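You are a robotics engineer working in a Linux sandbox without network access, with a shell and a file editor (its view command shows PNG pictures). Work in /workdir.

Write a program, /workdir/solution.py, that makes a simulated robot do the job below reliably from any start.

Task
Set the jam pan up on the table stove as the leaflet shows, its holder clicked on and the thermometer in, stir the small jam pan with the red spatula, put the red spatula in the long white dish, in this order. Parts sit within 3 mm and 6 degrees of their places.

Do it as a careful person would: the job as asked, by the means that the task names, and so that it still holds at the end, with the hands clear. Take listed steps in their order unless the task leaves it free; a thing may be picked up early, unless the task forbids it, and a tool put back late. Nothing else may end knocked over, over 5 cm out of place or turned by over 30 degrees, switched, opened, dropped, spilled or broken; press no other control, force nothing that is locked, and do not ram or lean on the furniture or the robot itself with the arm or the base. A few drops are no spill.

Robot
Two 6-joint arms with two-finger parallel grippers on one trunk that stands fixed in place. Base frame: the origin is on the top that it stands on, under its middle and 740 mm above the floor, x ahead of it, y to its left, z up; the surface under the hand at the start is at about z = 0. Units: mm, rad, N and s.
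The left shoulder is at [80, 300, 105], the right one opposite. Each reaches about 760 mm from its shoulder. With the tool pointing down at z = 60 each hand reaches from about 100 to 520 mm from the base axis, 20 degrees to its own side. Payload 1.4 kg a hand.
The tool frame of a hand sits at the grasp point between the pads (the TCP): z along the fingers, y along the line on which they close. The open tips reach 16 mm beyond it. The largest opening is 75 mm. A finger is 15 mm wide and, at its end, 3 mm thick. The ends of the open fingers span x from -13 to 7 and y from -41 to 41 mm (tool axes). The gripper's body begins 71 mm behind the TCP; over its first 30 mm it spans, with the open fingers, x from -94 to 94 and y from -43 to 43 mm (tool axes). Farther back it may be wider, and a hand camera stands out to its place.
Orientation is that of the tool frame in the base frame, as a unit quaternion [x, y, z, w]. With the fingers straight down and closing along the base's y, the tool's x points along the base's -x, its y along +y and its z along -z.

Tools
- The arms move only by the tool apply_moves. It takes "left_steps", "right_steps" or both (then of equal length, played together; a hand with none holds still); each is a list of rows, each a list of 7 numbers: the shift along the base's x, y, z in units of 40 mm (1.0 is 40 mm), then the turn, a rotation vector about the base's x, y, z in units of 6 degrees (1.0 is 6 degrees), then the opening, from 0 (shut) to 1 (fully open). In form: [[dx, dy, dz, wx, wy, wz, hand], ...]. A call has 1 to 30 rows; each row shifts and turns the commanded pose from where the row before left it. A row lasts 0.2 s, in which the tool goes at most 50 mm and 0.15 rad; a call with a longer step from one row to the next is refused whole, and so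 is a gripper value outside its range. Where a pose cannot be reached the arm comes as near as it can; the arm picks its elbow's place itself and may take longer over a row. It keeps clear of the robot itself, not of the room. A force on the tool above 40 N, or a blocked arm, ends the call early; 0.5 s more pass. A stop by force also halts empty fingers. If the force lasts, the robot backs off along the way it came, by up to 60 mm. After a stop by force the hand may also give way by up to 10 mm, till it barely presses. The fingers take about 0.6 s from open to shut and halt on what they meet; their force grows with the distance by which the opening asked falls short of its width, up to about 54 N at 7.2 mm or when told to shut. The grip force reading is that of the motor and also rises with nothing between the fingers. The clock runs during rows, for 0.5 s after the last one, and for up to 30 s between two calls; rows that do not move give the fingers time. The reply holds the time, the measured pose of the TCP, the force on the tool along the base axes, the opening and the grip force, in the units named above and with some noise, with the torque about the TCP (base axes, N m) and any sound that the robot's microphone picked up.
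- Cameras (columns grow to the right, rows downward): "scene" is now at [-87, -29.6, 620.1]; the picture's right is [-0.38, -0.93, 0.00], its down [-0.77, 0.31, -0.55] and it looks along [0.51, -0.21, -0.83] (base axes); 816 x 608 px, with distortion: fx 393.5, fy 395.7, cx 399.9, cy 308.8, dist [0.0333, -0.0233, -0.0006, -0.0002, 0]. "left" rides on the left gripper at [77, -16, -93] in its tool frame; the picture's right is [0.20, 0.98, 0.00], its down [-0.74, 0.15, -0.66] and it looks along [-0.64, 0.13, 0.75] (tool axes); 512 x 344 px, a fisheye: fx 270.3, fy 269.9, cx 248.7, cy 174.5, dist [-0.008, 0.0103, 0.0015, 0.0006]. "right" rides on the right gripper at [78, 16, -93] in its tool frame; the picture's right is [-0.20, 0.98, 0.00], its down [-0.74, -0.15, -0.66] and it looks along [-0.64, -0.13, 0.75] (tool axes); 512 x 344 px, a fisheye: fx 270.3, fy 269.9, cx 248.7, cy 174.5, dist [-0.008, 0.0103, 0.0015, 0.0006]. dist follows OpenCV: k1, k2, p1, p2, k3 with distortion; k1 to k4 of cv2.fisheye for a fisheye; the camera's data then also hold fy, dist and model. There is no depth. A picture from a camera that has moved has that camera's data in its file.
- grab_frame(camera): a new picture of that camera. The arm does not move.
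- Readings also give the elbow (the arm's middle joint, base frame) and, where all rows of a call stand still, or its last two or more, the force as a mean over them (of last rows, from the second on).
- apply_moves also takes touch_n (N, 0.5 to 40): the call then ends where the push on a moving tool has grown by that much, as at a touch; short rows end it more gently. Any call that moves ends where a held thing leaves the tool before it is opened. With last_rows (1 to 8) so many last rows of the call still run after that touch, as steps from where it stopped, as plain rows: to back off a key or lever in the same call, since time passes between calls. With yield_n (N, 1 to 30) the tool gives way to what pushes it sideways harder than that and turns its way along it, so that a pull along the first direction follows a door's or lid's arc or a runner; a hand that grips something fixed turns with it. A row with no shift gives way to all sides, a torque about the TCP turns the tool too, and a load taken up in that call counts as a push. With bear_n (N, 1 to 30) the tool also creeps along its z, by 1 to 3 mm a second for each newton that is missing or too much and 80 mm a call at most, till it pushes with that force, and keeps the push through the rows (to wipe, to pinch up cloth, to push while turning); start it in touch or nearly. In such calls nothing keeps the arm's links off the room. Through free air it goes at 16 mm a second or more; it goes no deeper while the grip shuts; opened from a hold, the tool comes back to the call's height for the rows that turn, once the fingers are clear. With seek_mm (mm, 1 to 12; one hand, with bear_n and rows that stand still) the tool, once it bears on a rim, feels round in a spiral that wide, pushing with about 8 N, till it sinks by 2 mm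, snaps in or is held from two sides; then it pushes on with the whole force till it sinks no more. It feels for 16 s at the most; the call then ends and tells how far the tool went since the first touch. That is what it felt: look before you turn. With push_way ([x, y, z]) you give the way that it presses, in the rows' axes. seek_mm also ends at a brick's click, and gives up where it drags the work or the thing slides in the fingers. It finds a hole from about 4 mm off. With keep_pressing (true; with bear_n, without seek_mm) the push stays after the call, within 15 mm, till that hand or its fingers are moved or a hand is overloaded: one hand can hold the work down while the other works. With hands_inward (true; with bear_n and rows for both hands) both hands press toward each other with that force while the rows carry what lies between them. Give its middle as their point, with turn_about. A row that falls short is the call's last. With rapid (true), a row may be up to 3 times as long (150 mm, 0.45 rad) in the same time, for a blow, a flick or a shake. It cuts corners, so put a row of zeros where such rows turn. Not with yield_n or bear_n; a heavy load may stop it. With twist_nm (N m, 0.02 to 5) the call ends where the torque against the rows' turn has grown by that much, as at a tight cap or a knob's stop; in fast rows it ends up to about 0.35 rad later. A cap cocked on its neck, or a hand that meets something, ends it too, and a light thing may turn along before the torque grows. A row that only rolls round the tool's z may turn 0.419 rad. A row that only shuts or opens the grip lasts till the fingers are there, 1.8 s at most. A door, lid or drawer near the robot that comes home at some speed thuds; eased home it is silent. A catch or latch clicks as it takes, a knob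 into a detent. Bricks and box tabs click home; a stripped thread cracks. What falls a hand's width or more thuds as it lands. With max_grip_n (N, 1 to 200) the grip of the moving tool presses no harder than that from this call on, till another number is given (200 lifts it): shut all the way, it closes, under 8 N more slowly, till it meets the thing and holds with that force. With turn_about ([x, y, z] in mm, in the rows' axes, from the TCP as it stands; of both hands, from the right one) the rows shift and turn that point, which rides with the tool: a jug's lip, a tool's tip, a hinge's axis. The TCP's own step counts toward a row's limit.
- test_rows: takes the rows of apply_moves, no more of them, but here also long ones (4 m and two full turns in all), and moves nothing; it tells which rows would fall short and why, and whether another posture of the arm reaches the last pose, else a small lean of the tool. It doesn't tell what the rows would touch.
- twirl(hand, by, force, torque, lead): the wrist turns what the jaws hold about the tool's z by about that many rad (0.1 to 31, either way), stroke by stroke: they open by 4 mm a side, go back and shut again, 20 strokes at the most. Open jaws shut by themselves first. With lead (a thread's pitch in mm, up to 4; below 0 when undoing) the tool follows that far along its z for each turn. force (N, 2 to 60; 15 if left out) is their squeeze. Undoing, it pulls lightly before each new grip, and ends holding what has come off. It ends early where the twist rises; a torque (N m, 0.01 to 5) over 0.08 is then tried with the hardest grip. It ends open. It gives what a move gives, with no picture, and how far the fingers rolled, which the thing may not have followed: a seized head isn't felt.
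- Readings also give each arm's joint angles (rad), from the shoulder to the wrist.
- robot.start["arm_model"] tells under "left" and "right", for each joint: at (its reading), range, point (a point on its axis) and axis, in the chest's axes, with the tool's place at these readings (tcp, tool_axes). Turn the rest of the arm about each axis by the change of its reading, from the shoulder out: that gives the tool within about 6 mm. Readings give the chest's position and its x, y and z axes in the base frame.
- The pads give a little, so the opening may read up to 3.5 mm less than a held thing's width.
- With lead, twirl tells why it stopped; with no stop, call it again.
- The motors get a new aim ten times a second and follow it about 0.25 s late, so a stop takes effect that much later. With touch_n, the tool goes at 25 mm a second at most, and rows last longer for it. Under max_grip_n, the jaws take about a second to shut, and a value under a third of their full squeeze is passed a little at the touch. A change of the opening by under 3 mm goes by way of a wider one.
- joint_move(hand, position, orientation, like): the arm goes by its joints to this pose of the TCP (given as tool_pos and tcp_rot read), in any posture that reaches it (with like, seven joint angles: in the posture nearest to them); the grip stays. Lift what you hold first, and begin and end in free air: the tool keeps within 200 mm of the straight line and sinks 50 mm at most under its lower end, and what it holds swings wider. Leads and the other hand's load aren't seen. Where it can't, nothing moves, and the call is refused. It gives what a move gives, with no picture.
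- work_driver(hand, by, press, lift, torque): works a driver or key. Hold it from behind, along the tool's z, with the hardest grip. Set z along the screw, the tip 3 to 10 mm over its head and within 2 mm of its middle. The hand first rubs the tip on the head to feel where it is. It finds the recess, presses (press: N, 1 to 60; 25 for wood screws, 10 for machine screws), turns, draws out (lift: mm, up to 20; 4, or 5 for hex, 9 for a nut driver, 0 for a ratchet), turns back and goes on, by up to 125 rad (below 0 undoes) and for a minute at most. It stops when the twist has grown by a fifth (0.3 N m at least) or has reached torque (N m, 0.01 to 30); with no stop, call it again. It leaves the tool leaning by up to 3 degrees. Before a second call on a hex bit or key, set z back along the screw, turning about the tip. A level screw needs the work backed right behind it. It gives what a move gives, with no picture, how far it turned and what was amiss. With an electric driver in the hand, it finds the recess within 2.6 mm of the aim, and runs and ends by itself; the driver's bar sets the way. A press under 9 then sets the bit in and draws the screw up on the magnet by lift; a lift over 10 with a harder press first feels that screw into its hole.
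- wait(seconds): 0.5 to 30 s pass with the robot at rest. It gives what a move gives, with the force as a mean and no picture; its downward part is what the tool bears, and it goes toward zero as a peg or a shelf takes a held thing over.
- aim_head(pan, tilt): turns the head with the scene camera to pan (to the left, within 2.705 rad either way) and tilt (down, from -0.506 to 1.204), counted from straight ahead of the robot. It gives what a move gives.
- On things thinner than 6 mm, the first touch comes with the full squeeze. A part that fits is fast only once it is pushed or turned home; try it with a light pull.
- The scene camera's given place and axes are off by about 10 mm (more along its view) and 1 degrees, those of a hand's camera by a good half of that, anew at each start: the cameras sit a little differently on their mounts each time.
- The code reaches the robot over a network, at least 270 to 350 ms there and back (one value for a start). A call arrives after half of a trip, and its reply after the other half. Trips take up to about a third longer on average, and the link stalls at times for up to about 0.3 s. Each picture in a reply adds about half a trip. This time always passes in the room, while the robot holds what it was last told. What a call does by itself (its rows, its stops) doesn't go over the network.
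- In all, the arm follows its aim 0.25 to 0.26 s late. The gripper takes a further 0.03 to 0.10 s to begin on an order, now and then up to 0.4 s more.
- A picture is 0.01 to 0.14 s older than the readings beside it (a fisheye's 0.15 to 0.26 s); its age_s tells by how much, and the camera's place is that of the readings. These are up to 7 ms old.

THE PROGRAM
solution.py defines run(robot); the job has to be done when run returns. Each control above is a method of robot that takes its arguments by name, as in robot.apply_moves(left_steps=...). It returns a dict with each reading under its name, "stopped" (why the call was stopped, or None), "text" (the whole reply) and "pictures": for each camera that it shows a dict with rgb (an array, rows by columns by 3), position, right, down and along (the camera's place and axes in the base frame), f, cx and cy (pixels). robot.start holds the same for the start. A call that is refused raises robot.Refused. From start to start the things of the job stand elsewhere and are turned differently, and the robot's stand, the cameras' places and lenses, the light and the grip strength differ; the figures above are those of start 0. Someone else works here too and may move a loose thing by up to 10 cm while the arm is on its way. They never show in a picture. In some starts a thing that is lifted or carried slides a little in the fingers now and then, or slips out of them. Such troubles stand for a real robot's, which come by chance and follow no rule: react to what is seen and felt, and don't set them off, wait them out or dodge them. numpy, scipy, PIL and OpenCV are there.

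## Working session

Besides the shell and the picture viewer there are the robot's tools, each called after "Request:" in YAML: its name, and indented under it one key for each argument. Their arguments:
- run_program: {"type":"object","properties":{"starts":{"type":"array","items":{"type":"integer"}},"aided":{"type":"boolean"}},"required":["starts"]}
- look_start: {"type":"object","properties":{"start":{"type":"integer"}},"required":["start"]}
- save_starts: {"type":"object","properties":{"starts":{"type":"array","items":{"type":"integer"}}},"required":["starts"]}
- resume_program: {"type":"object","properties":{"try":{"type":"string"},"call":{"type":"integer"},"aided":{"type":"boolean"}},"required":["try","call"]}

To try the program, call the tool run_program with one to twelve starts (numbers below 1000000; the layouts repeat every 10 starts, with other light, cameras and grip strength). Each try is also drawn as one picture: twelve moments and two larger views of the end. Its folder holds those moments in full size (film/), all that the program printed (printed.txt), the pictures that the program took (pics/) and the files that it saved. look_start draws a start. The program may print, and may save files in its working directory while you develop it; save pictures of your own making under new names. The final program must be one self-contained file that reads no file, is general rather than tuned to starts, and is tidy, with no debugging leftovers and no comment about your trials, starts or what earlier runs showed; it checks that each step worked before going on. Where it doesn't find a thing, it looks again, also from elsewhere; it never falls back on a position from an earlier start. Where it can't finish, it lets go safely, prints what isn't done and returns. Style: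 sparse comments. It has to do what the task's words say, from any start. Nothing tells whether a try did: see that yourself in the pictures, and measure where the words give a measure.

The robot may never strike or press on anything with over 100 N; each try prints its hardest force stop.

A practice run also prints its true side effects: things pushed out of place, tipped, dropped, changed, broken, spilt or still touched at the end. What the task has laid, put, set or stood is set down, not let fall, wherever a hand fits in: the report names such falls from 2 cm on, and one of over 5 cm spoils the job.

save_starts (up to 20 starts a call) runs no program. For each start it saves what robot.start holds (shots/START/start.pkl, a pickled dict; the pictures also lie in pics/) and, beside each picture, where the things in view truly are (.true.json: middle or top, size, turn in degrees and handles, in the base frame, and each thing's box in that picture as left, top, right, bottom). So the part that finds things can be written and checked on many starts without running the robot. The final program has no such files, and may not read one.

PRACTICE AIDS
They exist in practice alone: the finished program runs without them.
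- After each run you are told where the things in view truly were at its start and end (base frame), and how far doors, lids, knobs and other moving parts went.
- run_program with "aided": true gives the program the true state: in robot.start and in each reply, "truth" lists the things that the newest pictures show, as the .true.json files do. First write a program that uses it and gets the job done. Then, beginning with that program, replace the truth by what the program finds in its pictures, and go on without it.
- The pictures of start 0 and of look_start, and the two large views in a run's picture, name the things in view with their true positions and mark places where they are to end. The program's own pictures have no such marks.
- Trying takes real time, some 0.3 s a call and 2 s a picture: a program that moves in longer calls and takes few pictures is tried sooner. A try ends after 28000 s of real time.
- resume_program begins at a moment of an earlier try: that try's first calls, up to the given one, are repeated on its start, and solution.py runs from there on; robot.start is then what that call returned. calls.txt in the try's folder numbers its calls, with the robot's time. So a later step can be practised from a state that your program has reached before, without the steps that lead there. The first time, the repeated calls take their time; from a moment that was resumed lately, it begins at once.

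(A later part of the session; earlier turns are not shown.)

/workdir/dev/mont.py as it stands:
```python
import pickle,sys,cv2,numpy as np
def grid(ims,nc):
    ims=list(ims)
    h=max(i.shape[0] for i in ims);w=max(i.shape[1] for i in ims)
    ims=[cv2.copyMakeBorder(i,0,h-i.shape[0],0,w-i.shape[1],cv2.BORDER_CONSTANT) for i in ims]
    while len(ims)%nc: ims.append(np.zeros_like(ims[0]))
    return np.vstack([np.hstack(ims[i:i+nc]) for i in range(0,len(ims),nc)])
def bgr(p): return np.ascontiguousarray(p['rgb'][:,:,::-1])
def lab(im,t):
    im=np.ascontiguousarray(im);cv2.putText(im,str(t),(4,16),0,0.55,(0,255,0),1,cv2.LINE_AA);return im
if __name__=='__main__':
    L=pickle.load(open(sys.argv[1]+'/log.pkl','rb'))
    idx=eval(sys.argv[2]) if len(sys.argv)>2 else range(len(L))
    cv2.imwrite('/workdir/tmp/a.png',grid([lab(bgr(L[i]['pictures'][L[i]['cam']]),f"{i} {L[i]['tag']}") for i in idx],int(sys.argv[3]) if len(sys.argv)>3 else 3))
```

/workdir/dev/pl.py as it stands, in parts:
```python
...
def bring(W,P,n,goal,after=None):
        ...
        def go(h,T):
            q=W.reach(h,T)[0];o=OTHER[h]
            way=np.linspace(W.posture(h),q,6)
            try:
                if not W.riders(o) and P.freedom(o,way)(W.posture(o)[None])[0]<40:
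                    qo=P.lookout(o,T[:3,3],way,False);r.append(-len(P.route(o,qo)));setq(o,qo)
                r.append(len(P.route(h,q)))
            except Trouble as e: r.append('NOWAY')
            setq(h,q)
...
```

```bash
cd /workdir; cat src/p5_plan.py; cat src/p6_move.py
```

```text
# Planning

class Trouble(Exception):
    """Something did not go as planned."""


class Lost(Trouble):
    def __init__(self, name):
        super().__init__(f"the {name} is not where it was")
        self.name = name


def block(x0, x1, y0, y1, z0, z1):
    def distance(P):
        d = np.maximum([x0, y0, z0] - P, P - [x1, y1, z1])
        return norm(d.clip(0), axis=-1) + np.minimum(d.max(-1), 0)
    return distance


def tube(r0, r1, z0, z1):
    section = block(r0 or -r1, r1, -999, 999, z0, z1)
    return lambda P: section(np.stack([np.hypot(P[..., 0], P[..., 1]), 0 * P[..., 1], P[..., 2]], -1))


def around(count, solid):
    return [lambda P, R=R: solid(P @ R) for R in rot(np.outer(circle(count), UP))]


SOLIDS = {
    "stove": [block(-121, 121, -121, 121, 0, PLATE), block(59, 86, -132, -120, 16, 42), tube(0, 10, 0, 65),
              block(-3, 3, -28, -22, 0, 72)],
    "crown": [tube(0, 28, 0, 16)], "lid": [tube(0, 27, 0, 16)],
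    "support": [tube(81, 88, 0, 8), *around(4, block(36, 87, -3, 3, 29, 35)), *around(4, block(81, 87, -3, 3, 0, 43))],
    "pan": [tube(73, 77, 0, 75), tube(0, 75, 0, 40), *around(2, block(75, 110, -33, 33, 63, 72)),
            block(-16, 16, 76, 82, 53, 74)],
    "holder": [block(-18, 18, -14, 2, 0, 28), block(-9, 9, 2, 14, 2, 32)],
    "thermometer": [block(-14, 14, -5, 5, 0, 205)],
    "spatula": [block(-26, 26, -3, 3, 0, 75), block(-9, 9, -4, 4, 75, 250)],
    "dish": [block(-145, 145, -45, 45, 0, DISH_FLOOR), *around(2, block(-145, 145, 41, 45, 0, 15)),
             *around(2, block(138, 145, -45, 45, 0, 15))]}


def gap_to(name, P):
    return np.min([solid(P) for solid in SOLIDS[name]], 0)


Grip = namedtuple("Grip", "grasps costs widths opening force weight")
Places = namedtuple("Places", "poses costs sweep")
BACK_OFF = shift(z=-45)


def make_grip(name, force, weight, *kinds):
    """Tool poses on a thing. Each kind has spots (y along the closing line, z toward the upright hand),
    tilts in degrees, depths of the fingertips below the spot, and the width between the fingers."""
    grasps, costs, widths = map(np.array, zip(*[
        (spot @ turn(UP, flip) @ turn(Y_AXIS, PI - tilt) @ shift(depth / 7, 0, depth - 15),
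         1.5 * np.sin(tilt) ** 2 + 2 * (depth != depths[0]) + rank, width)
        for rank, (spots, tilts, depths, width) in enumerate(kinds)
        for spot, flip, tilt, depth in product(spots, circle(2), np.radians(tilts), depths)]))
    palm = xf_balls(grasps, np.r_[palm_balls("left"), palm_balls("right")])
    free = (gap_to(name, palm[..., :3]) - palm[..., 3]).min(1) > 4
    return Grip(grasps[free], costs[free], widths[free], min(widths.max() + 20, 75), force, weight)


ACROSS, FLAT = turn(UP, PI / 2), turn(Y_AXIS, PI / 2)
GRIPS = {name: make_grip(name, *rest) for name, *rest in (
    ("crown", 30, 2.4, (turn(UP, np.radians(range(30, 151, 15))) @ shift(z=10), [-15, 0, 15, 28], [6], 57.6)),
    ("lid", 25, 0.9, (turn(UP, circle(12)[:6]) @ shift(z=12), [0, 14, 26], [3.5], 52.8)),
    ("support", 200, 2.6, (turn(UP, circle(4)) @ shift(54, 0, 32), [-15, 0, 15, 30], [13], 5.8)),
    ("pan", 200, 6.2, (turn(UP, np.radians([-38, 38, *range(135, 226, 15)])) @ shift(0, 76, 62) @ turn(X_AXIS, -2 * DEG),
                     [0, 10, 20, 30], [15], 3.1)),
    ("holder", 200, 0, ([shift(0, -5.5, 24) @ ACROSS], range(-20, 41, 10), [4], 35.8),
     ([shift(z=20)], [10, 20, 30], [14], 27.7)),
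    ("thermometer", 25, 0.5, (shift(z=[75, 120, 187]) @ ACROSS @ FLAT, range(0, 360, 15), [10, 3], 28.7),
     (shift(z=[120, 187]) @ FLAT, range(0, 360, 15), [14], 9.5)),
    ("spatula", 200, 0.4, (shift(z=[130, 230]) @ ACROSS @ FLAT, range(0, 360, 15), [10, 3], 19.6),
     (shift(z=[130, 230]) @ FLAT, range(0, 360, 15), [14], 8.6)))}


def lifted(*heights):
    return shift(z=np.array(heights, float))


class Planner:
    """Knows what is in the way, and chooses grasps, routes and lookouts."""

    def __init__(self, world):
        self.world, self.first, self.meetings, self.variety = world, {}, {}, 0.0
        self.unknown = np.ones(TABLE.shape[:2], np.uint8)
        self.height, self.room = np.full(TABLE.shape[:2], 115.0), [tube(0, 45, 0, 900)]

    def cells(self, P):
        return np.clip((P[:, :2] - TABLE[0, 0]) / GRAIN, 0, np.array(TABLE.shape[:2]) - 1).astype(np.int32)

    def footprint(self, name):
        return cv2.convexHull(self.cells(xf(self.world[name], MESH[name].skin))[:, ::-1].copy())

    def map_room(self):
        """Takes all that lies away from the job's things for clutter, and what lies beyond them for walls."""
        world, spots = self.world, []
        for name in world.things():
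            self.first.setdefault(name, world[name])
            spots.append(xf(world[name], MESH[name].skin))
            cv2.fillConvexPoly(self.unknown, self.footprint(name), 0)
        spots, dish = np.concatenate(spots), world.middle("dish")
        self.unknown[TABLE[..., 0] < spots[:, 0].min() + 30] = 0
        self.height = np.clip(1.6 * (GRAIN * cv2.distanceTransform(self.unknown, cv2.DIST_L2, 3) - 25), BOARD, 115)
        cv2.fillConvexPoly(self.height, self.footprint("dish"), 0)
        low, high, far = min(spots[:, 1].min(), -300) - 140, max(spots[:, 1].max(), 300) + 140, spots[:, 0].max()
        self.room[1:] = [lambda P: -block(-165, far + 100, low, high, -999, 660)(P),
                         lambda P: np.maximum(0.8 * (far - 80 - P[:, 0]) + 0.6 * P[:, 2], 155 - np.abs(P[:, 1] - dish[1]))]

    def clearance(self, balls, without=()):
        """How far sets of balls stay from the room and from the things."""
        P = balls[..., :3].reshape(-1, 3)
        gap = np.min([P[:, 2] - self.height[tuple(self.cells(P).T)]] + [solid(P) for solid in self.room], 0)
        for name in set(self.world.things()) - set(without):
            T, mesh = self.world[name], MESH[name]
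            near = np.flatnonzero(norm(P - xf(T, mesh.middle), axis=1) < mesh.radius + 90)
            if len(near):
                gap[near] = np.minimum(gap[near], gap_to(name, xf(inv(T), P[near])))
        return (gap.reshape(balls.shape[:-1]) - balls[..., 3] * 1.15).min(-1)

    def carried(self, hand):
        """Balls in the tool's frame that cover its fingers and what they hold."""
        world = self.world
        skins = [xf(inv(world[hand]) @ world[name], MESH[name].skin) for name in world.riders(hand)]
        return np.concatenate([finger_balls(world.opening[hand])] + [dots(skin) for skin in skins])

    def freedom(self, hand, other_postures=()):
        """A function that tells how far postures keep an arm and its load from everything else."""
        world, other, carried = self.world, OTHER[hand], self.carried(hand)
        neighbour = np.concatenate(world.balls(other, np.array([world.posture(other), *other_postures]), self.carried(other)))
        foot = np.array([[60, 300 * SIDE[hand], 40, 60]])

        def gaps(q):
            balls = world.balls(hand, q, carried)
            return np.min([self.clearance(balls[:, 3:], world.riders(hand)), ball_gap(balls, neighbour) - 22,
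                           ball_gap(balls[:, 13:], balls[:, :8]) - 8, ball_gap(balls[:, 13:], foot)], 0)
        return gaps

    def within_limits(self, hand, q):
        offset = self.world.values[hand + " joints"]
        return np.clip(q, Q_LOW + offset + 0.04, Q_HIGH + offset - 0.04)

    def route(self, hand, goal):
        """Postures between which an arm can go straight to a goal; a pan stays level."""
        world, start, gaps = self.world, self.world.posture(hand), self.freedom(hand)
        level = world.local["pan"] if "pan" in world.riders(hand) else None
        ends = np.array([start, goal])
        end_gaps, end_spots = gaps(ends), world.tool(hand, ends)[:, :3, 3]

        def risk(q):
            T = world.tool(hand, q)
            wanted = np.minimum(end_gaps - 2 + 0.25 * norm(T[:, None, :3, 3] - end_spots, axis=2), 25).min(1)
            short = wanted - gaps(q)
            if level is not None:
                short = np.maximum(short, 3 * (np.arccos((T @ level)[:, 2, 2].clip(-1, 1)) / DEG - 7))
            return np.where(short > np.maximum(0.7 * wanted, 3), np.inf, short.clip(0) / 30)

        for count in (0, 40, 150, 400):
            T = world.tool(hand, start + RANDOM.random((count + 1, 1)) * (goal - start))
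            offsets = RANDOM.normal(size=(count + 1, 3)) * count ** 0.5 * [6, 6, 4] + [-20, 0, 50]
            if level is None:
                vias = world.reach(hand, pose(p=offsets) @ T)[0] + RANDOM.normal(size=(count + 1, 6)) * count / 1500
            else:
                T = T @ level
                T = pose(p=T[:, :3, 3] + offsets) @ turn(UP, heading(T) + RANDOM.normal(0, 0.2, count + 1))
                vias = world.reach(hand, T @ inv(level))[0]
            vias = self.within_limits(hand, vias)
            nodes = np.r_[ends, vias[np.isfinite(risk(vias))][:count]]
            lengths = norm((nodes[:, None] - nodes) * [1, 1, 1, 0.6, 0.5, 0.4], axis=2) + 0.05
            costs, checked = lengths.copy(), set()
            for _ in range(20 + count):
                totals, before = dijkstra(costs, indices=1, return_predecessors=True)
                if totals[0] > lengths[0, 1] + 0.02 + count / 30:
                    break
                path = [0]
                while path[-1] != 1:
                    path.append(before[path[-1]])
                legs = set(zip(path, path[1:])) - checked
                if not legs:
                    return nodes[path[1:]]
                for i, j in legs:
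                    costs[i, j] = costs[j, i] = lengths[i, j] + risk(
                        np.linspace(nodes[i], nodes[j], int(lengths[i, j] / 0.03) + 2)[1:-1]).sum()
                    checked |= {(i, j), (j, i)}
        raise Trouble(f"the {hand} arm finds no free way")

    def refuge(self, hand, other_postures=()):
        """A folded posture well clear of the things and of the other arm's coming postures."""
        q = self.within_limits(hand, np.radians(RANDOM.normal([-15, -25, 95, 70, 90, 0], [35, 18, 18, 15, 15, 20], (250, 6))))
        gaps = self.freedom(hand, other_postures)(q)
        return q[np.argmin(norm(q - self.world.posture(hand), axis=1) - gaps.clip(None, 45) / 5)]

    def lookout(self, hand, point, across=np.zeros(3), least=170):
        """A free posture from which the hand's camera sees a point, looking square to the direction across."""
        world, other, count = self.world, OTHER[hand], 8000
        rays = unit(RANDOM.normal(size=(count, 3)) * [1, 1, 0.4] - 0.8 * UP)
        distance = least + 500 * RANDOM.random(count) ** 2
        right = unit(np.cross(RANDOM.normal(size=(count, 3)) + 2 * UP, rays))
        cameras = pose(np.stack([right, np.cross(rays, right), rays], -1), point - distance[:, None] * rays)
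        q, margin = world.reach(hand, cameras @ turn(X_AXIS, -0.22) @ inv(world.local[hand + " camera"]))
        costs = (distance / 100 + 0.3 * norm(q - world.posture(hand), axis=1) + 6 * (rays @ across) ** 2
                 + 4 * (rays[:, 2] + 0.6) ** 2)
        best = np.flatnonzero(margin > 0.1)
        best = best[np.argsort(costs[best])]
        gaps, screen = self.freedom(hand), world.balls(other, world.posture(other))
        for k in np.array_split(best, len(best) // 30 + 1):
            sight = dots(np.linspace(point - 60 * rays[k], cameras[k, :3, 3], 12, axis=1))
            clear = np.minimum(ball_gap(sight, screen) - 15, self.clearance(sight, [*world.riders(other), "thermometer"]))
            free = (gaps(q[k]) > 30) & (clear > 5)
            if free.any():
                return q[k[free.argmax()]]
        return self.refuge(hand)

    def grasp_costs(self, hand, name, places, grasps):
        """How awkward it is to take or leave a thing at each place with each grasp."""
        world = self.world
        tools = (places.poses[:, None] @ grasps)[:, :, None]
        q, margin = world.reach(hand, np.concatenate([tools @ BACK_OFF, places.sweep @ tools], 2))
        margin = margin.min(2)
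        costs, ok = np.full(margin.shape, np.inf), margin > 0.02
        balls = world.balls(hand, q[ok], finger_balls(GRIPS[name].opening))[:, :, 3:]
        gap = self.clearance(balls, [name, *world.riders(name)]).min(1)
        gap = np.minimum(gap, ball_gap(balls[:, 0, 10:25], balls[:, 0, :5]) - 8)
        costs[ok] = np.where(gap > -1, 0.12 / margin[ok] + 5 / (gap.clip(-1) + 2), np.inf)
        return costs + np.reshape(places.costs, (-1, 1))

    def table_stops(self, name):
        """Free places on the boards at which a thing can be set down for a new grasp."""
        if name not in ("pan", "holder", "crown", "support"):
            return Places(np.zeros((0, 4, 4)), 0, lifted(0))
        pan, support, crown = (self.first[other][:3, 3] for other in ("pan", "support", "crown"))
        spots = np.array([pan, 0.75 * pan + 0.25 * support, 0.45 * pan + 0.55 * support, crown]) * [1, 1, 0]
        poses = np.concatenate(pose(p=spots + BOARD * UP)[:, None] @ turn(UP, circle(24)))
        skins = xf_balls(shift(z=15) @ poses, dots(MESH[name].skin))
        return Places(poses[self.clearance(skins, [name]) > 12], 5, lifted(0, 40))

    def handovers(self, name):
        """The cost of passing a thing between each left and each right grasp, and where to do it."""
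        if name not in self.meetings:
            count, grip = 400, GRIPS[name]
            poses = pose(Rotation.from_quat(RANDOM.normal(size=(count, 4))).as_matrix(),
                         RANDOM.uniform([220, -130, 180], [450, 130, 400], (count, 3))) @ pose(p=-MESH[name].middle)
            places = Places(poses[self.clearance(xf_balls(poses, dots(MESH[name].skin)), [name]) > 40], 2, lifted(0))
            left, right = (np.float32(self.grasp_costs(hand, name, places, grip.grasps)) for hand in SIDE)
            bodies = [xf_balls(grip.grasps, np.r_[palm_balls(hand), finger_balls(grip.opening)[::3]]) for hand in SIDE]
            gap = np.array([ball_gap(body, bodies[1]) for body in bodies[0]])
            best = np.array([(column[:, None] + right).argmin(0) for column in left.T])
            costs = np.take_along_axis(left.T, best, 1) + np.take_along_axis(right, best, 0)
            self.meetings[name] = np.where(gap > 25, costs + 40 / gap.clip(25), np.inf), places.poses[best]
        return self.meetings[name]

    def plan(self, name, goal, afterwards=None):
        """The next step that brings a thing to a goal: its kind, the hand, the index of its grasp or place, and the place."""
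        world, grip, holder = self.world, GRIPS[name], self.world.holder_of(name)
        grasps, entry, steps = {hand: grip.grasps.copy() for hand in SIDE}, {}, {}
        held = norm((grip.grasps - inv(world.local[name])) * [1, 1, 1, 0.02], axis=(1, 2)).argmin()
        choice = grip.costs + self.variety * RANDOM.random(len(grip.costs))
        for rider in world.riders(name):
            body = xf_balls(inv(world[rider]) @ world[name] @ grip.grasps, np.r_[palm_balls("left"), finger_balls(grip.opening)])
            choice[(gap_to(rider, body[..., :3]) - body[..., 3]).min(1) < 10] = np.inf
        for hand in SIDE:
            entry[hand] = np.full(len(grip.grasps), np.inf)
            if hand == holder:
                entry[hand][held], grasps[hand][held] = 0, inv(world.local[name])
            elif not holder:
                way = norm(world.reach(hand, world[name] @ grip.grasps @ BACK_OFF)[0] - world.posture(hand), axis=1)
                here = Places(world[name][None], 0, lifted(0, 30))
                entry[hand] = self.grasp_costs(hand, name, here, grip.grasps)[0] + choice + way.clip(0, 0.5)
            steps[hand] = {"finish": self.grasp_costs(hand, name, goal, grasps[hand])}
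            if afterwards:
                steps[hand]["finish"] += self.grasp_costs(hand, name, afterwards, grasps[hand]).min(0).clip(0, 15)

        def remaining(hand):
            return np.min([costs.min(0, initial=np.inf) for costs in steps[hand].values()], 0)

        if min((entry[hand] + remaining(hand)).min() for hand in SIDE) > 8:
            stops = self.table_stops(name)
            at_stop = {hand: self.grasp_costs(hand, name, stops, grasps[hand]) for hand in SIDE}
            for _ in range(2):
                onward = {hand: remaining(hand) + choice for hand in SIDE}
                from_stop = np.min([(at_stop[hand] + onward[hand]).min(1) for hand in SIDE], 0)
                for hand in SIDE:
                    steps[hand]["rest"] = at_stop[hand] + from_stop[:, None]
                    if name in ("thermometer", "spatula"):
                        passing = self.handovers(name)[0]
                        steps[hand]["pass"] = (passing.T if hand == "left" else passing) + onward[OTHER[hand]][:, None]
        hand = min(SIDE, key=lambda hand: (entry[hand] + remaining(hand)).min())
        totals = entry[hand] + remaining(hand)
        if np.isinf(totals.min()):
            raise Trouble(f"no grasp brings the {name} to its place")
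        if not holder:
            return "take", hand, totals.argmin(), None
        kind = min(steps[hand], key=lambda kind: steps[hand][kind][:, held].min(initial=np.inf))
        k = steps[hand][kind][:, held].argmin()
        if kind == "pass":
            return kind, hand, k, self.handovers(name)[1][(held, k) if hand == "left" else (k, held)]
        return kind, hand, k, (stops if kind == "rest" else goal).poses[k]


# Moving

FRICTION, FRICTION_PER_LOAD = np.radians([[0.48, 0.45, 0.52, 0.72, 0.82, 0.82], [0, 0.08, 0.08, 0.2, 0, 0]])
STIFFNESS = np.array([80, 75, 100, 9, 10, 10])
# This change of posture hardly moves the tool, so the least noise in the aim shows in it.
STRETCH = np.radians([0, 1, -2, 1, 0, 0])
LEAST_STEP = np.radians([0.03, 0.04, 0.04, 0.06, 0.08, 0.15])


class Arm:
    """One arm. Its joints are soft and sticky, so each is led by learnt shares of offset, friction and load."""

    def __init__(self, robot, world, hand):
        self.robot, self.world, self.hand = robot, world, hand
        self.aim, self.jaws = fk(hand, world.q[hand]), 75.0
        self.lead = np.tile([0.0, 1, 1], (6, 1))
        self.doubt = np.diag(6 * [0.3 * DEG, 0.3, 0.3]) ** 2
        self.bearing, self.clicked = 0.0, False

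    def play(self, aims, **options):
        rows = []
        for T in aims:
            step = np.r_[(T - self.aim)[:3, 3] / 40, six(T @ inv(self.aim))[3:] / (6 * DEG)]
            parts = int(max(norm(step[:3]) / 1.24, norm(step[3:]) / 1.42)) + 1
            rows += [(step / parts).tolist() + [float(self.jaws / 75)]] * parts
            self.aim = T
        for first in range(0, len(rows), 30):
            try:
                reply = self.robot.apply_moves(**{self.hand + "_steps": rows[first:first + 30]}, **options)
            except self.robot.Refused as refusal:
                self.halt(refusal)
            self.world.read(reply)
            self.clicked |= "snap" in reply["text"] or "click" in reply["text"]
            if "out of reach" in reply["text"] and not reply["stopped"]:
                self.reset_aim()
                self.halt("a pose is out of its reach")
            if reply["stopped"]:
                self.halt(reply["stopped"])
        if "leant on" in reply["text"] and not options:
            raise Trouble(f"the {self.hand} arm touches something")

    def reset_aim(self):
        T = fk(self.hand, self.world.q[self.hand])
        with suppress(self.robot.Refused):
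            self.world.read(self.robot.joint_move(hand=self.hand, position=T[:3, 3].tolist(),
                                                  orientation=Rotation.from_matrix(T[:3, :3]).as_quat().tolist()))

    def halt(self, reason):
        """Takes the present pose for the aim after a call that ended early."""
        self.aim = fk(self.hand, self.world.q[self.hand])
        self.doubt[:, 0, 0] += DEG ** 2
        raise Trouble(f"the {self.hand} arm stopped: {reason}")

    def resistance(self, q, way):
        """For each joint: a unit offset, and the angles lost to friction and to the force on the hand's load."""
        world, riders = self.world, self.world.riders(self.hand)
        at = xf(world.local[riders[0]], MESH[riders[0]].middle)[0] if riders else np.zeros(3)
        load = torques(self.hand, q, [(6, self.bearing, at)])
        friction = FRICTION + FRICTION_PER_LOAD * np.abs(load + torques(self.hand, q, LINK_WEIGHTS))
        return np.c_[np.ones(6), friction * way, -load / STIFFNESS]

    def follow(self, path, pace=1.0, free=True):
        """Goes through postures and comes to rest on the last; free tells that nothing is touched."""
        world, hand = self.world, self.hand
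        path = np.vstack([world.posture(hand), path])
        path = np.concatenate(np.linspace(path[:-1], path[1:], 5, axis=1))
        steps = np.diff(fk(hand, path), axis=0)
        effort = np.r_[0, np.max([norm(steps[:, :3, 3], axis=1) / 44, norm(steps[:, :3, :3], axis=(1, 2)) / 0.19,
                                  np.abs(np.diff(path, axis=0)).max(1) / 0.2], 0).cumsum()] / pace
        calls = int(effort[-1] / 22) + 1
        count = int(effort[-1] / calls + min(effort[-1], 2)) + 1
        speeds = np.minimum(np.arange(1, count + 1), np.arange(count, 0, -1)).clip(0, 3)
        for call in range(calls):
            at = (call + speeds.cumsum() / speeds.sum()) * effort[-1] / calls
            self.drive(np.array([np.interp(at, effort, column) for column in path.T]).T, free)

    def drive(self, postures, free):
        world, hand = self.world, self.hand
        before, at, way, aims = world.q[hand], world.posture(hand), np.zeros(6), []
        for q in postures:
            going = np.abs(q - at) > LEAST_STEP
            way[going], at[going] = np.sign(q - at)[going], q[going]
            motors = at - world.bend(hand, at - world.bend(hand, at)) + BACKLASH * way
            motors = np.where(way == 0, before, motors)
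            terms = self.resistance(q, way)
            aims.append(motors + np.sum(self.lead * terms, 1))
        aims = np.clip(aims + aims[-1:], Q_LOW + 0.005, Q_HIGH - 0.005)
        self.play(fk(hand, aims))
        if free:
            self.learn(motors - world.q[hand], terms, np.abs(motors - before).max())

    def learn(self, shortfall, terms, distance):
        self.doubt += np.diag(6 * [DEG, 1, 0.3]) ** 2 * (0.03 ** 2 + 0.12 ** 2 * min(distance / 0.4, 1))
        moved = terms[:, 1] != 0
        H = (np.eye(6)[:, :, None] * terms).reshape(6, 18)[moved]
        q = self.world.q[self.hand]
        waver = STRETCH[moved] * 0.4 / max(norm((fk(self.hand, q + STRETCH) - fk(self.hand, q))[:3, 3]), 1.5)
        noise = np.eye(len(H)) * (0.07 * DEG) ** 2 + np.outer(waver, waver)
        gain = self.doubt @ H.T @ np.linalg.inv(H @ self.doubt @ H.T + noise)
        self.lead += (gain @ shortfall[moved].clip(-2 * DEG, 2 * DEG)).reshape(6, 3)
        self.lead[:, 1:] = self.lead[:, 1:].clip(0.4, 2.5)
        self.doubt -= gain @ H @ self.doubt

    def nudge(self, T):
        """Makes a small correction, with a run-up that sets the sticking joints sliding."""
        self.drive(self.world.reach(self.hand, T)[0] - np.outer([0.8, 0.8, 0.8, 0.4, 0], STRETCH), True)

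    def glide(self, T, pace=0.4, free=True):
        """Goes to a true tool pose in a straight line."""
        here = self.world[self.hand]
        path, margin = self.world.reach(self.hand, here @ twist(np.linspace(0, six(inv(here) @ T), 7)[1:]))
        if margin.min() < -0.2:
            raise Trouble(f"the {self.hand} arm does not reach")
        self.follow(path, pace, free)

    def grip(self, opening, force=200):
        self.jaws = opening
        self.play([self.aim], max_grip_n=force)
```

```bash
cd /workdir/dev; cat tail.py; timeout 500 python pl.py "range(10)" 2>&1 | grep -E "^[0-9]|FAIL|NOWAY|Error|line|pass|rest" | cut -c1-110 | head -70
```

```text
# ---- development harness ----
import pickle, copy, time, traceback, sys, os
np.set_printoptions(precision=1, suppress=True, linewidth=200)
TRUE={'stove':('table stove',[0,-6,35.5]),'crown':('brass burner crown',[0,0,8]),'lid':('small burner lid',[0,0,8]),'support':('pan support',[0,0,21.5]),
   'pan':('small jam pan',[0,3.2,37.5]),'holder':('thermometer holder',[0,0,16]),'thermometer':('sugar thermometer',[0,0,102.5]),'spatula':('red spatula',[0,0,125])}
def sixd(T): return six(T)*[1,1,1,1/DEG,1/DEG,1/DEG]
class Spy:
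    def __init__(s, robot):
        s.r, s.start, s.Refused, s.n, s.t, s.truth = robot, robot.start, robot.Refused, 0, 0, {}
    def __getattr__(s, name):
        def call(**k):
            s.n += 1
            r = getattr(s.r, name)(**k)
            s.t = r.get('time', s.t)
            if name == 'grab_frame':
                s.truth.update({t['name']: t for t in r.get('truth', [])})
            else:
                s.reply = r
                odd = [l for l in r['text'].split('\n') if l.split(':')[0] not in KNOWN and 'joints allow' not in l and 'mean force' not in l and 'stops so far' not in l]
                if odd or r['stopped']: say('  TEXT', r['stopped'], ' | '.join(odd)[:400])
            return r
        return call
KNOWN = set()
LOG = {'obs': [], 'drive': []}
def say(*a): print('%d %.0f' % (SPY.n, SPY.t), *a, flush=True)
def hook(cls, name):
    def deco(f):
        old = getattr(cls, name)
        setattr(cls, name, lambda self, *a, **k: f(old, self, *a, **k))
    return deco
@hook(World, 'shot')
def _(old, W, camera, picture, q=None):
    LOG['obs'].append(dict(n=SPY.n, cam=camera, world=copy.deepcopy(W), truth=list(SPY.truth.values()), q=q, pic=dict(picture, rgb=cv2.imencode('.png', picture['rgb'])[1])))
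    return old(W, camera, picture, q)
@hook(World, 'observe')
def _(old, W, shot, names=None):
    before = {n: W.relative(shot.camera, n)[0] for n in W.things()}
    seen = old(W, shot, names)
    if names and len(names) < 9:
        LOG['obs'][-1]['names'] = list(names)
        say('    see#%d' % (len(LOG['obs']) - 1), shot.camera[:-7], *['%s %.2f/%.2f d%.1f' % (n[:5], merit(n, seen[n]), seen[n].share, apart(before[n], W.relative(shot.camera, n)[0], MESH[n].skin)) if n in seen else n[:5] + ' --' for n in dict.fromkeys(names)])
    return seen
@hook(Arm, 'drive')
def _(old, A, postures, free):
    lead = A.lead.copy()
    old(A, postures, free)
    W, h = A.world, A.hand
    say('    go', h[0], len(postures), W[h][:3, 3].round(), 'off', (W[h] - W.tool(h, postures[-1]))[:3, 3], 'F', np.round(SPY.reply[h + '_force']), 'op', W.opening[h])
@hook(Arm, 'grip')
def _(old, A, *a):
    old(A, *a); say('   grip', A.hand, a, A.world.opening[A.hand], SPY.reply[A.hand + '_finger_force'])
@hook(Planner, 'plan')
def _(old, P, name, *a):
    r = old(P, name, *a); say('PLAN', name, r[:3]); return r
@hook(Cook, 'steer')
def _(old, C, hand, target, *a, **k):
    n = SPY.n
    try: return old(C, hand, target, *a, **k)
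    finally: say('  steer', SPY.n - n, 'calls', sixd(inv(C.world[hand]) @ target()))
def save_state(C, tag):
    if os.path.exists('state_%s.pkl' % tag): return
    arms = {h: {k: v for k, v in vars(a).items() if k != 'robot'} for h, a in C.arms.items()}
    pickle.dump((C.world.__dict__, {k: v for k, v in vars(C.planner).items() if k in ('first', 'unknown')}, {h: {k: v for k, v in a.items() if k != 'world'} for h, a in arms.items()}, SPY.n, SPY.first), open('state_%s.pkl' % tag, 'wb'))
    say('STATE', tag, 'cpu %.0f' % time.process_time())
@hook(Cook, 'fit')
def _(old, C, name):
    if name in SKIP: return
    save_state(C, name)
    if name == STOP: raise KeyboardInterrupt
    old(C, name)
for _n in ('stir', 'lay'):
    @hook(Cook, _n)
    def _(old, C, name=_n):
        if name in SKIP: return
        save_state(C, name)
        if name == STOP: raise KeyboardInterrupt
        old(C)
def true_seat(n):
    b = SEATS[n].base
    if TRUE[n][0] not in SPY.truth: return ''
    A, B = SPY.truth[TRUE[n][0]], SPY.truth[TRUE[b][0]]
    d = rot([0, 0, -B['yaw'] * DEG]) @ (np.array(A['centre']) - B['centre'])
    return 'TRUE %s yaw %.0f tilt %.0f' % (d[:2] + TRUE[b][1][:2] - TRUE[n][1][:2] - SEATS[n].poses[0][:2, 3], wrap((A['yaw'] - B['yaw']) * DEG) / DEG, A['tilt']) + ' z %s' % A['foot_top_z']
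@hook(Cook, 'seated')
def _(old, C, n):
    r = old(C, n); W, s = C.world, SEATS[n]
    if W.parent[n] == s.base:
        e = min((C.misfit(n, p) for p in W[s.base] @ s.poses), key=lambda e: norm(e[3:])); R = W[s.base][:3, :3]
        say(' SEATED', n, r, e[:3] @ R, e[3:] @ R / DEG, true_seat(n))
    return r
@hook(Cook, 'check_pan')
def _(old, C):
    if 'holder' not in SKIP: old(C)
@hook(Cook, 'recover')
def _(old, C, trouble):
    say('TROUBLE', trouble); old(C, trouble)
@hook(Cook, 'search')
def _(old, C, name):
    old(C, name); say('FOUND', name, sixd(C.world[name]))
@hook(Cook, 'survey')
def _(old, C):
    if not RESUME: return old(C)
    w, p, arms, SPY.n, _ = STATE
    vars(C.world).update(w); vars(C.planner).update(p); C.planner.map_room()
    for h in SIDE: vars(C.arms[h]).update(arms[h])
real_run = run
def run(robot):
    global SPY, STATE
    SPY = Spy(robot)
    if RESUME:
        STATE = pickle.load(open(RESUME, 'rb')); SPY.start = STATE[-1]
    SPY.first = SPY.start
    KNOWN.update(SPY.start)
    try: real_run(SPY)
    except KeyboardInterrupt: pass
    except Exception: traceback.print_exc(file=sys.stdout)
    finally:
        for o in LOG['obs']: o['world'] = vars(o['world'])
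        pickle.dump(LOG, open('log.pkl', 'wb')); say('END cpu %.0f' % time.process_time()); print(' ' * 2500)
0 99
    holder rest right 0.0 [ 358. -503.   45.] yaw -135 down 0 [2] 57 0.1s 0.1s
    thermometer pass right 0.0 [311.  86. 306.] yaw -102 down 105 [2, 2] 9.5 0.0s 1.5s
  File "/workdir/dev/pl.py", line 37, in <module>
  File "/workdir/dev/pl.py", line 27, in bring
    T=x@inv(W.local[n]);go(h,(shift(z=40) if kind=='rest' else goal.sweep[-1])@T)
  File "/workdir/dev/pl.py", line 16, in go
  File "/workdir/src/p5_plan.py", line 204, in lookout
ValueError: matmul: Input operand 1 has a mismatch in its core dimension 0, with gufunc signature (n?,k),(k,m?
```

```bash
cd /workdir/dev; sed -i 's/P.lookout(o,T\[:3,3\],way,False)/P.refuge(o,way)/' pl.py; timeout 550 python pl.py "range(10)" 2>&1 | grep -E "^[0-9]|FAIL|NOWAY|Error|line|pass|rest" | cut -c1-90 | head -70
```

```text
0 99
    holder rest right 0.0 [ 358. -503.   45.] yaw -135 down 0 [2] 57 0.2s 0.1s
    thermometer pass right 0.0 [311.  86. 306.] yaw -102 down 105 [2, 2] 9.5 0.0s 1.5s
    spatula pass right 0.0 [254.  93. 291.] yaw 1 down 98 [-1, 3, 3] 19.6 0.5s 2.2s
    spatula pass left 0.0 [362. 130. 335.] yaw 43 down 91 [1, 1] 19.6 0.2s 0.0s
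1 166
    holder rest right 0.0 [ 343. -206.   45.] yaw -45 down 0 [1] 87 0.2s 0.0s
    thermometer pass right 0.0 [250. -97. 256.] yaw 99 down 62 [1, 1] 28.7 0.0s 0.0s
2 170
    holder rest right 0.0 [ 359. -498.   45.] yaw -75 down 10 [2] 85 0.2s 0.2s
    thermometer FAIL no grasp brings the thermometer to its place
    spatula pass right 0.0 [351. -60. 248.] yaw 3 down 50 [2, 1] 8.6 0.4s 3.4s
    spatula pass left 0.0 [447. -32. 263.] yaw 26 down 52 [2, 2] 19.6 0.3s 0.2s
3 174
    thermometer pass right 0.0 [ 420. -120.  367.] yaw 91 down 101 [1, 2] 28.7 0.0s 0.1s
4 -75
    thermometer pass right 0.0 [398.  -1. 318.] yaw 13 down 73 [2, 2] 9.5 0.0s 0.1s
    spatula pass right 0.0 [276.  17. 472.] yaw -55 down 132 [2, 2] 19.6 0.6s 2.4s
    spatula pass left 0.0 [227.  46. 391.] yaw 4 down 87 [-2, 1, 2] 19.6 0.6s 1.1s
5 92
    holder rest right 0.0 [ 340. -208.   45.] yaw 45 down 10 [1] 93 0.2s 0.0s
    thermometer pass right 0.0 [453. -36. 401.] yaw -19 down 107 [2, 2] 28.7 0.0s 0.3s
    thermometer pass left 0.0 [427. -42. 289.] yaw -101 down 87 [-2, 1, 2] 9.5 0.0s 0.7s
6 -81
    thermometer pass right 0.0 [364.  47. 316.] yaw -19 down 86 [2, 2] 9.5 0.0s 0.4s
    thermometer pass left 0.0 [435.  30. 347.] yaw -153 down 88 [-2, 1, 2] 28.7 0.0s 0.6s
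    spatula pass right 0.0 [ 350. -175.  275.] yaw -38 down 52 [2, 1] 8.6 0.5s 0.4s
    spatula pass left 0.0 [432.   8. 218.] yaw 36 down 93 [-1, 2, 1] 19.6 0.5s 0.7s
7 99
    holder rest right 0.0 [ 354. -502.   45.] yaw -135 down 0 [2] 57 0.2s 0.1s
    thermometer pass right 0.0 [286. -77. 298.] yaw 121 down 67 [2, 1] 9.5 0.0s 0.4s
    spatula pass right 0.0 [444. -20. 302.] yaw -15 down 69 [2, 3] 8.6 0.5s 4.7s
    spatula pass left 0.0 [270.  85. 213.] yaw 1 down 50 [-1, 1, 1] 19.6 0.6s 0.8s
8 15
    pan rest left 0.0 [397.  -5.  71.] yaw -1 down 20 [1] 24 0.3s 0.1s
    thermometer pass right 0.0 [ 297. -111.  330.] yaw -12 down 79 [1, 3] 28.7 0.0s 1.4s
    spatula pass right 0.0 [ 429. -122.  471.] yaw -119 down 100 [2, 2] 8.6 0.5s 0.1s
    spatula pass left 0.0 [293.  89. 233.] yaw -37 down 75 [-1, 1, 2] 19.6 0.5s 0.5s
9 -97
    thermometer pass right 0.0 [ 337. -134.  296.] yaw -10 down 68 [2, 1] 9.5 0.0s 0.1s
    thermometer pass left 0.0 [391.  97. 253.] yaw -43 down 56 [-1, 1, 1] 28.7 0.0s 0.7s
    spatula pass right 0.0 [370.  96. 428.] yaw -24 down 104 [2, 2] 19.6 0.7s 4.0s
    spatula pass left 0.0 [288.  88. 373.] yaw 28 down 100 [-1, 1, 1] 19.6 0.6s 0.8s
```

```bash
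cd /workdir; cat src/p4_find.py; sed -n '/^Part *=/,$p;/^PARTS/,$p' src/p2_parts.py | uniq | head -40
```

```text
# Finding things

CELL, GRAIN = 50, 2.5
TABLE = np.stack(np.meshgrid(-100 + GRAIN * np.arange(9 * CELL), -1125 + GRAIN * np.arange(16 * CELL), indexing="ij"), -1)


def ground(world, point, name):
    """The height of what a thing at a point would lie on."""
    if name in ("stove", "dish"):
        return 0.0
    for other, top in (("stove", PLATE), ("dish", DISH_FLOOR)):
        if other in world.local and (np.abs(xf(inv(world[other]), point)[0]) < MESH[other].corners.max(0))[:2].all():
            return top
    return BOARD


def edge_maps(shot, height, paints):
    """Seen from straight above: how well each spot passes for the border of a paint, in each of 16 directions."""
    Q = xf(inv(shot.T), np.dstack([TABLE, np.full(TABLE.shape[:2], height)])[2::5, 2::5])
    size = TABLE.shape[1::-1]
    uv = shot.lens(Q)
    blind = ~shot.inside(Q) | shot.under_arm(Q) | shot.under_gripper(uv)
    blind = cv2.resize(np.uint8(blind), size, interpolation=cv2.INTER_NEAREST) > 0
    lab = cv2.remap(shot.lab, cv2.resize(np.float32(uv), size), None, cv2.INTER_LINEAR)
    contrast = cv2.morphologyEx(lab, cv2.MORPH_GRADIENT, np.ones((3, 3))) ** 2 @ np.ones(3, np.float32)
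    contrast /= contrast + 30
    tones, maps = tone(lab), []
    for paint in paints:
        like = likeness(tones, *PAINTS[paint])
        down, across = (cv2.Sobel(like, -1, dx, 1 - dx, ksize=5) / 44 * contrast for dx in (0, 1))
        for a in circle(16):
            step = -np.cos(a) * down - np.sin(a) * across - np.abs(np.sin(a) * down - np.cos(a) * across) * 0.5
            step = cv2.blur(cv2.dilate(np.sqrt(np.float32(step).clip(0, 1)), np.ones((3, 3))), (3, 3))
            maps.append(np.where(blind, 60, 255 * step).astype(np.uint8))
    return np.array(maps)


def guesses(world, shot, name, rests, near=None):
    """Scored poses at which a thing's silhouette fits a picture."""
    mesh, eye, pad = MESH[name], shot.T[:3, 3], 2 * CELL
    paints = np.unique(mesh.paints)
    base = ground(world, np.zeros(3) if near is None else near, name)
    height = base + xf(rests[0], mesh.middle)[0, 2]
    maps = np.pad(edge_maps(shot, height, paints), ((0, 0), (pad, pad), (pad, pad)))
    windows = np.lib.stride_tricks.sliding_window_view(maps, (CELL, CELL), (1, 2))
    span = 2 * PI / PARTS[name].symmetry
    turns = np.concatenate([turn(UP, np.arange(0, span, 7 / mesh.radius)) @ rest for rest in rests])
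    turns[:, :2, 3] -= xf(turns, mesh.middle[None])[:, 0, :2]
    found = []
    for i, j in product(range(CELL, 7 * CELL, CELL), range(2 * CELL, 14 * CELL, CELL)):
        centre = np.r_[TABLE[i + CELL // 2, j + CELL // 2], base]
        if near is not None and norm((centre - near)[:2]) > 230:
            continue
        if unit(eye - centre)[2] < 0.3 or not shot.inside(xf(inv(shot.T), centre), -40)[0]:
            continue
        for T in shift(*centre) @ turns:
            P, D, N, paint = mesh.edge_points(xf(inv(T), eye)[0], 0.004, 110)
            rim = N.any(1)
            rays, D, N = xf(T, P[rim]) - eye, D[rim] @ T[:3, :3].T, N[rim] @ T[:3, :3].T
            at = (eye[:2] + rays[:, :2] * (height - eye[2]) / rays[:, 2:] - centre[:2]) / GRAIN
            at = np.rint(at).clip(-pad, pad).astype(int) + [i + pad, j + pad]
            out = np.cross(rays, D)
            out *= np.sign(np.sum(out * N, 1))[:, None]
            way = np.rint(np.arctan2(out[:, 1], out[:, 0]) * 8 / PI).astype(int) % 16
            score = windows[16 * np.searchsorted(paints, paint[rim]) + way, at[:, 0], at[:, 1]].sum(0, np.uint16)
            best = np.array(np.unravel_index(score.argmax(), score.shape))
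            found.append((score.max() / rim.sum(), shift(*(best - CELL // 2) * GRAIN) @ T))
    found = sorted(found, key=lambda item: -item[0])[:40]
    rays = [xf(T, mesh.middle)[0] - eye for _, T in found]
    return [(score, shift(*ray * (ground(world, eye + ray, name) - base) / ray[2]) @ T)
            for (score, T), ray in zip(found, rays)]


def locate(world, shots, name, rests, near=None):
    """Looks for a thing all over some pictures and enters it where they agree on it."""
    skin, radius = MESH[name].skin, MESH[name].radius
    found = [guess for shot in shots for guess in guesses(world, world.recall(shot), name, rests, near)]
    others = set(world.things()) - {name, "pan", "dish", *world.riders(name)}
    beliefs = dict(world.local), dict(world.parent), world.P.copy()
    tried, best = [], (0.0,)
    for _, T in sorted(found, key=lambda guess: -guess[0]):
        if len(tried) > 7 + 3 * len(rests) or best[0] > 0.95:
            break
        if (any(norm(xf(T - K, skin), axis=1).max() < 0.3 * radius for K in tried)
                or any(np.mean(gap_to(other, xf(inv(world[other]) @ T, skin)) < 0) > 0.1 for other in others)):
            continue
        tried.append(T)
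        world.enter(name, T, 5, 300 / radius)
        fits = [(shot, world.measure(world.recall(shot), name, False)) for shot in shots]
        fits = [(merit(name, fit), fit.share ** 2, shot, fit) for shot, fit in fits if fit]
        total = sum(m * w for m, w, *_ in fits) / (sum(w for _, w, *_ in fits) + 0.2)
        if total > best[0]:
            best = total, T, *max(fits, key=lambda f: f[0] * f[1])[2:]
    if best[0] < 0.66:
        world.local, world.parent, world.P = beliefs
        return False
    _, T, shot, fit = best
    world.enter(name, T, 15, 600 / radius)
    world.believe(world.recall(shot), name, fit)
    world.recall(shots[-1])
    return True


def notch_votes(world, shot):
    """How much the crown's top stands out from its neighbourhood, all round its edge."""
    probe = np.array(list(product(np.linspace(-4.5, 4.5, 13), (-22, -23.5, -25), [16.3])))
    Q = xf(world.relative(shot.camera, "crown")[0] @ turn(UP, circle(72)), probe)
    spots = Q.mean(1)
    hidden = ~shot.inside(spots, 12) | shot.under_arm(spots) | shot.under_gripper(shot.lens(Q)).any(1)
    for tris in world.screens(shot, "crown"):
        hidden |= behind(spots, tris)
    colour = cv2.remap(shot.lab, np.float32(shot.lens(Q)), None, cv2.INTER_LINEAR).mean(1)
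    colour[hidden] = np.nan
    votes = np.sum((colour - np.roll(colour, 5, 0)) * (colour - np.roll(colour, -5, 0)), 1)
    return gaussian_filter1d(np.nan_to_num(votes).clip(0) ** 0.5, 1, mode="wrap")


def red_in_dish(world, shot):
    """How many square millimetres of the dish's inside show red."""
    spots = np.array(list(product(range(-135, 136, 5), range(-40, 41, 5), [8])))
    Q = xf(world.relative(shot.camera, "dish")[0], spots)
    colours = cv2.remap(shot.lab, np.float32(shot.lens(Q))[None], None, cv2.INTER_LINEAR)[0]
    return 25 * np.sum((likeness(tone(colours), *PAINTS["red"]) > 0.4) & shot.inside(Q) & ~shot.under_arm(Q))


def turn_votes(world, shot, name):
    """How much a picture speaks for each of the turns in which a thing's body looks the same."""
    if name == "crown":
        return notch_votes(world, shot)
    T, screens, votes = world.relative(shot.camera, name)[0], world.screens(shot, name), []
    for spin in turn(UP, circle(PARTS[name].symmetry)):
        outline = Outline(shot, MESH[name], T @ spin, screens, 2500)
        marked = np.isin(outline.paints, ["white", "black", "red"])
        r, quality = outline.offsets(1.5) if marked.any() else np.zeros((2, outline.count))
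        votes.append(np.sum((quality * np.exp(-0.5 * (r / 1.3) ** 2) - 0.25)[marked]))
    return np.array(votes)


def review(world, shots, names, former=None):
    """Refines things by pictures, and tells by knob, ribs and notch which way stove, pan and crown face."""
    votes = {}
    for shot in shots:
        for name in {"stove", "pan", "crown"} & set(world.observe(world.recall(shot), names)):
            votes[name] = votes.get(name, 0) + turn_votes(world, shot, name)
    for name, tally in votes.items():
        spins = circle(len(tally))
        if name in (former or {}):
            tally = tally + 2 * np.cos(heading(world[name]) + spins - heading(former[name]))
        world.attach(name, world.parent[name], 0, 3 * (name == "crown"), spins[tally.argmax()])


Part = namedtuple("Part", "mesh symmetry rests slack clarity")
PARTS = {
    "stove": Part(stove_mesh(), 4, [shift()], (0.5, 0.15), 0.32),
    "pan": Part(pan_mesh(), 2, [shift()], (1.5, 0.7), 0.42),
    "support": Part(support_mesh(), 4, [shift()], (1.5, 1), 0.48),
    "spatula": Part(spatula_mesh(), 1, [shift(z=17) @ LYING], (4, 1.5), 0.55),
    "lid": Part(lid_mesh(), 36, [shift(z=1.5)], (2, 2), 0.72),
    "dish": Part(dish_mesh(), 2, [shift()], (0.5, 0.2), 0.5),
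    "thermometer": Part(thermometer_mesh(), 1, [shift(z=17) @ LYING], (4, 1.5), 0.4),
    "crown": Part(crown_mesh(), 36, [shift()], (1.5, 1), 0.42),
    "holder": Part(holder_mesh(), 1, [shift(z=13) @ turn(X_AXIS, 3 * DEG)], (4, 3), 0.37)}
MESH = {name: part.mesh for name, part in PARTS.items()}
FINGERS = {1: finger_mesh(1), -1: finger_mesh(-1)}
PALM = Mesh(box(-80, 14, -75, 75, -130, -58, "black"))
```

```bash
cd /workdir/dev; grep -n "Q_HIGH\b" ../src/p1_geo.py; cat lib.py; for i in 1 2; do timeout 550 python pl.py "[2,2,2]" v 2>&1 | grep -E "thermo" | cut -c1-120; sed -i 's/2\.65/3.054/' ../src/p1_geo.py; done;  grep -n "Q_HIGH\b" ../src/p1_geo.py
```

```text
93:Q_HIGH = np.array([3.019, 2.059, 2.65, 1.536, 2.94, 2.059])
import os
os.environ['OMP_NUM_THREADS']='1';os.environ['OPENBLAS_NUM_THREADS']='1'
import glob,pickle,sys,time,json
for f in sorted(glob.glob('/workdir/src/p*.py')): exec(compile(open(f).read(),f,'exec'))
from mont import grid,bgr,lab as label
cv2.setNumThreads(1)
np.set_printoptions(precision=2,suppress=True,linewidth=190)
TRUE={'stove':('table stove',[0,-6,35.5]),'crown':('brass burner crown',[0,0,8]),'lid':('small burner lid',[0,0,8]),'support':('pan support',[0,0,21.5]),
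   'pan':('small jam pan',[0,3.2,37.5]),'holder':('thermometer holder',[0,0,16]),'thermometer':('sugar thermometer',[0,0,102.5]),'spatula':('red spatula',[0,0,125]),
   'tool board':('tool board',[0,0,20]),'pan board':('pan board',[0,0,5]),'dish':('stove dish',[0,0,4])}
def truth_poses(tr):
    tr={t['name']:t for t in tr};out={}
    for n,(name,c) in TRUE.items():
        if name not in tr: continue
        t=tr[name]
        if n=='dish': out[n]=shift(*t['top'][:2])@turn(UP,t['yaw']*DEG);continue
        p=np.array(t['centre'],float);p[2]=np.mean(t['foot_top_z'])
        R=rot([0,0,(t['yaw']+45*(n=='support'))*DEG])@rot([t['tilt']*DEG*(1 if n=='holder' else -1),0,0])
        out[n]=pose(R,p-R@c)
    return out
def sixd(T): return six(T)*[1,1,1,1/DEG,1/DEG,1/DEG]
def rgb_of(shot): return (255*np.clip(cv2.cvtColor(shot.lab,cv2.COLOR_Lab2BGR),0,1)**.7).astype(np.uint8)
def overlay(W,shot,k=2,names=None):
    im=cv2.resize(rgb_of(shot),None,fx=k,fy=k,interpolation=cv2.INTER_CUBIC)
    for n in names or W.things():
        o=W.tracer(shot,n)(W.relative(shot.camera,n)[0])
        for u in (o.uv+.5)*k-.5: cv2.circle(im,tuple((u*16).astype(int)),8,(0,255,0),-1,cv2.LINE_AA,4)
    return im
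def closeup(shot,T,o,P,rad,size=380):
    X=xf(T,np.array([P],float))[0];uv=shot.lens(X);r=rad*shot.f[0]/norm(X)
    k=size/(2*r)*(-1 if shot.fisheye else 1);A=np.array([[k,0,size/2-k*uv[0]],[0,k,size/2-k*uv[1]]])
    im=cv2.warpAffine(rgb_of(shot),A,(size,size),flags=cv2.INTER_CUBIC)
    for u in (o.uv if o else []): cv2.circle(im,tuple(((A[:,:2]@u+A[:,2])*16).astype(int)),12,(0,255,0),-1,cv2.LINE_AA,4)
    return im
def show(im,name='a'): cv2.imwrite(f'/workdir/tmp/{name}.png',im)
def load(run):
    L=pickle.load(open(f'/workdir/runs/{run}/log.pkl','rb'))
    st=int(run.split('start')[1]);s=pickle.load(open(f'/workdir/shots/{st}/start.pkl','rb'))
    O={}
    for l in L: O.update(truth_poses(l.get('truth',[])))
    return s,L,O
_logs={}
def getlog(run):
    run=glob.glob(f'/workdir/runs/{run}*')[0] if not os.path.exists(f'/workdir/runs/{run}') else f'/workdir/runs/{run}'
    if run not in _logs: _logs.clear();_logs[run]=pickle.load(open(run+'/log.pkl','rb'))
    return _logs[run]
def replay(run,i):
    import copy
    o=getlog(run)['obs'][i];W=World.__new__(World);vars(W).update(copy.deepcopy(o['world']))
    pic=dict(o['pic'],rgb=cv2.imdecode(o['pic']['rgb'],1))
    return W,W.shot(o['cam'],pic,o['q']),o
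    thermometer FAIL no grasp brings the thermometer to its place
    thermometer FAIL no grasp brings the thermometer to its place
    thermometer FAIL no grasp brings the thermometer to its place
    thermometer FAIL no grasp brings the thermometer to its place
    thermometer FAIL no grasp brings the thermometer to its place
    thermometer FAIL no grasp brings the thermometer to its place
93:Q_HIGH = np.array([3.019, 2.059, 3.054, 1.536, 2.94, 2.059])
```

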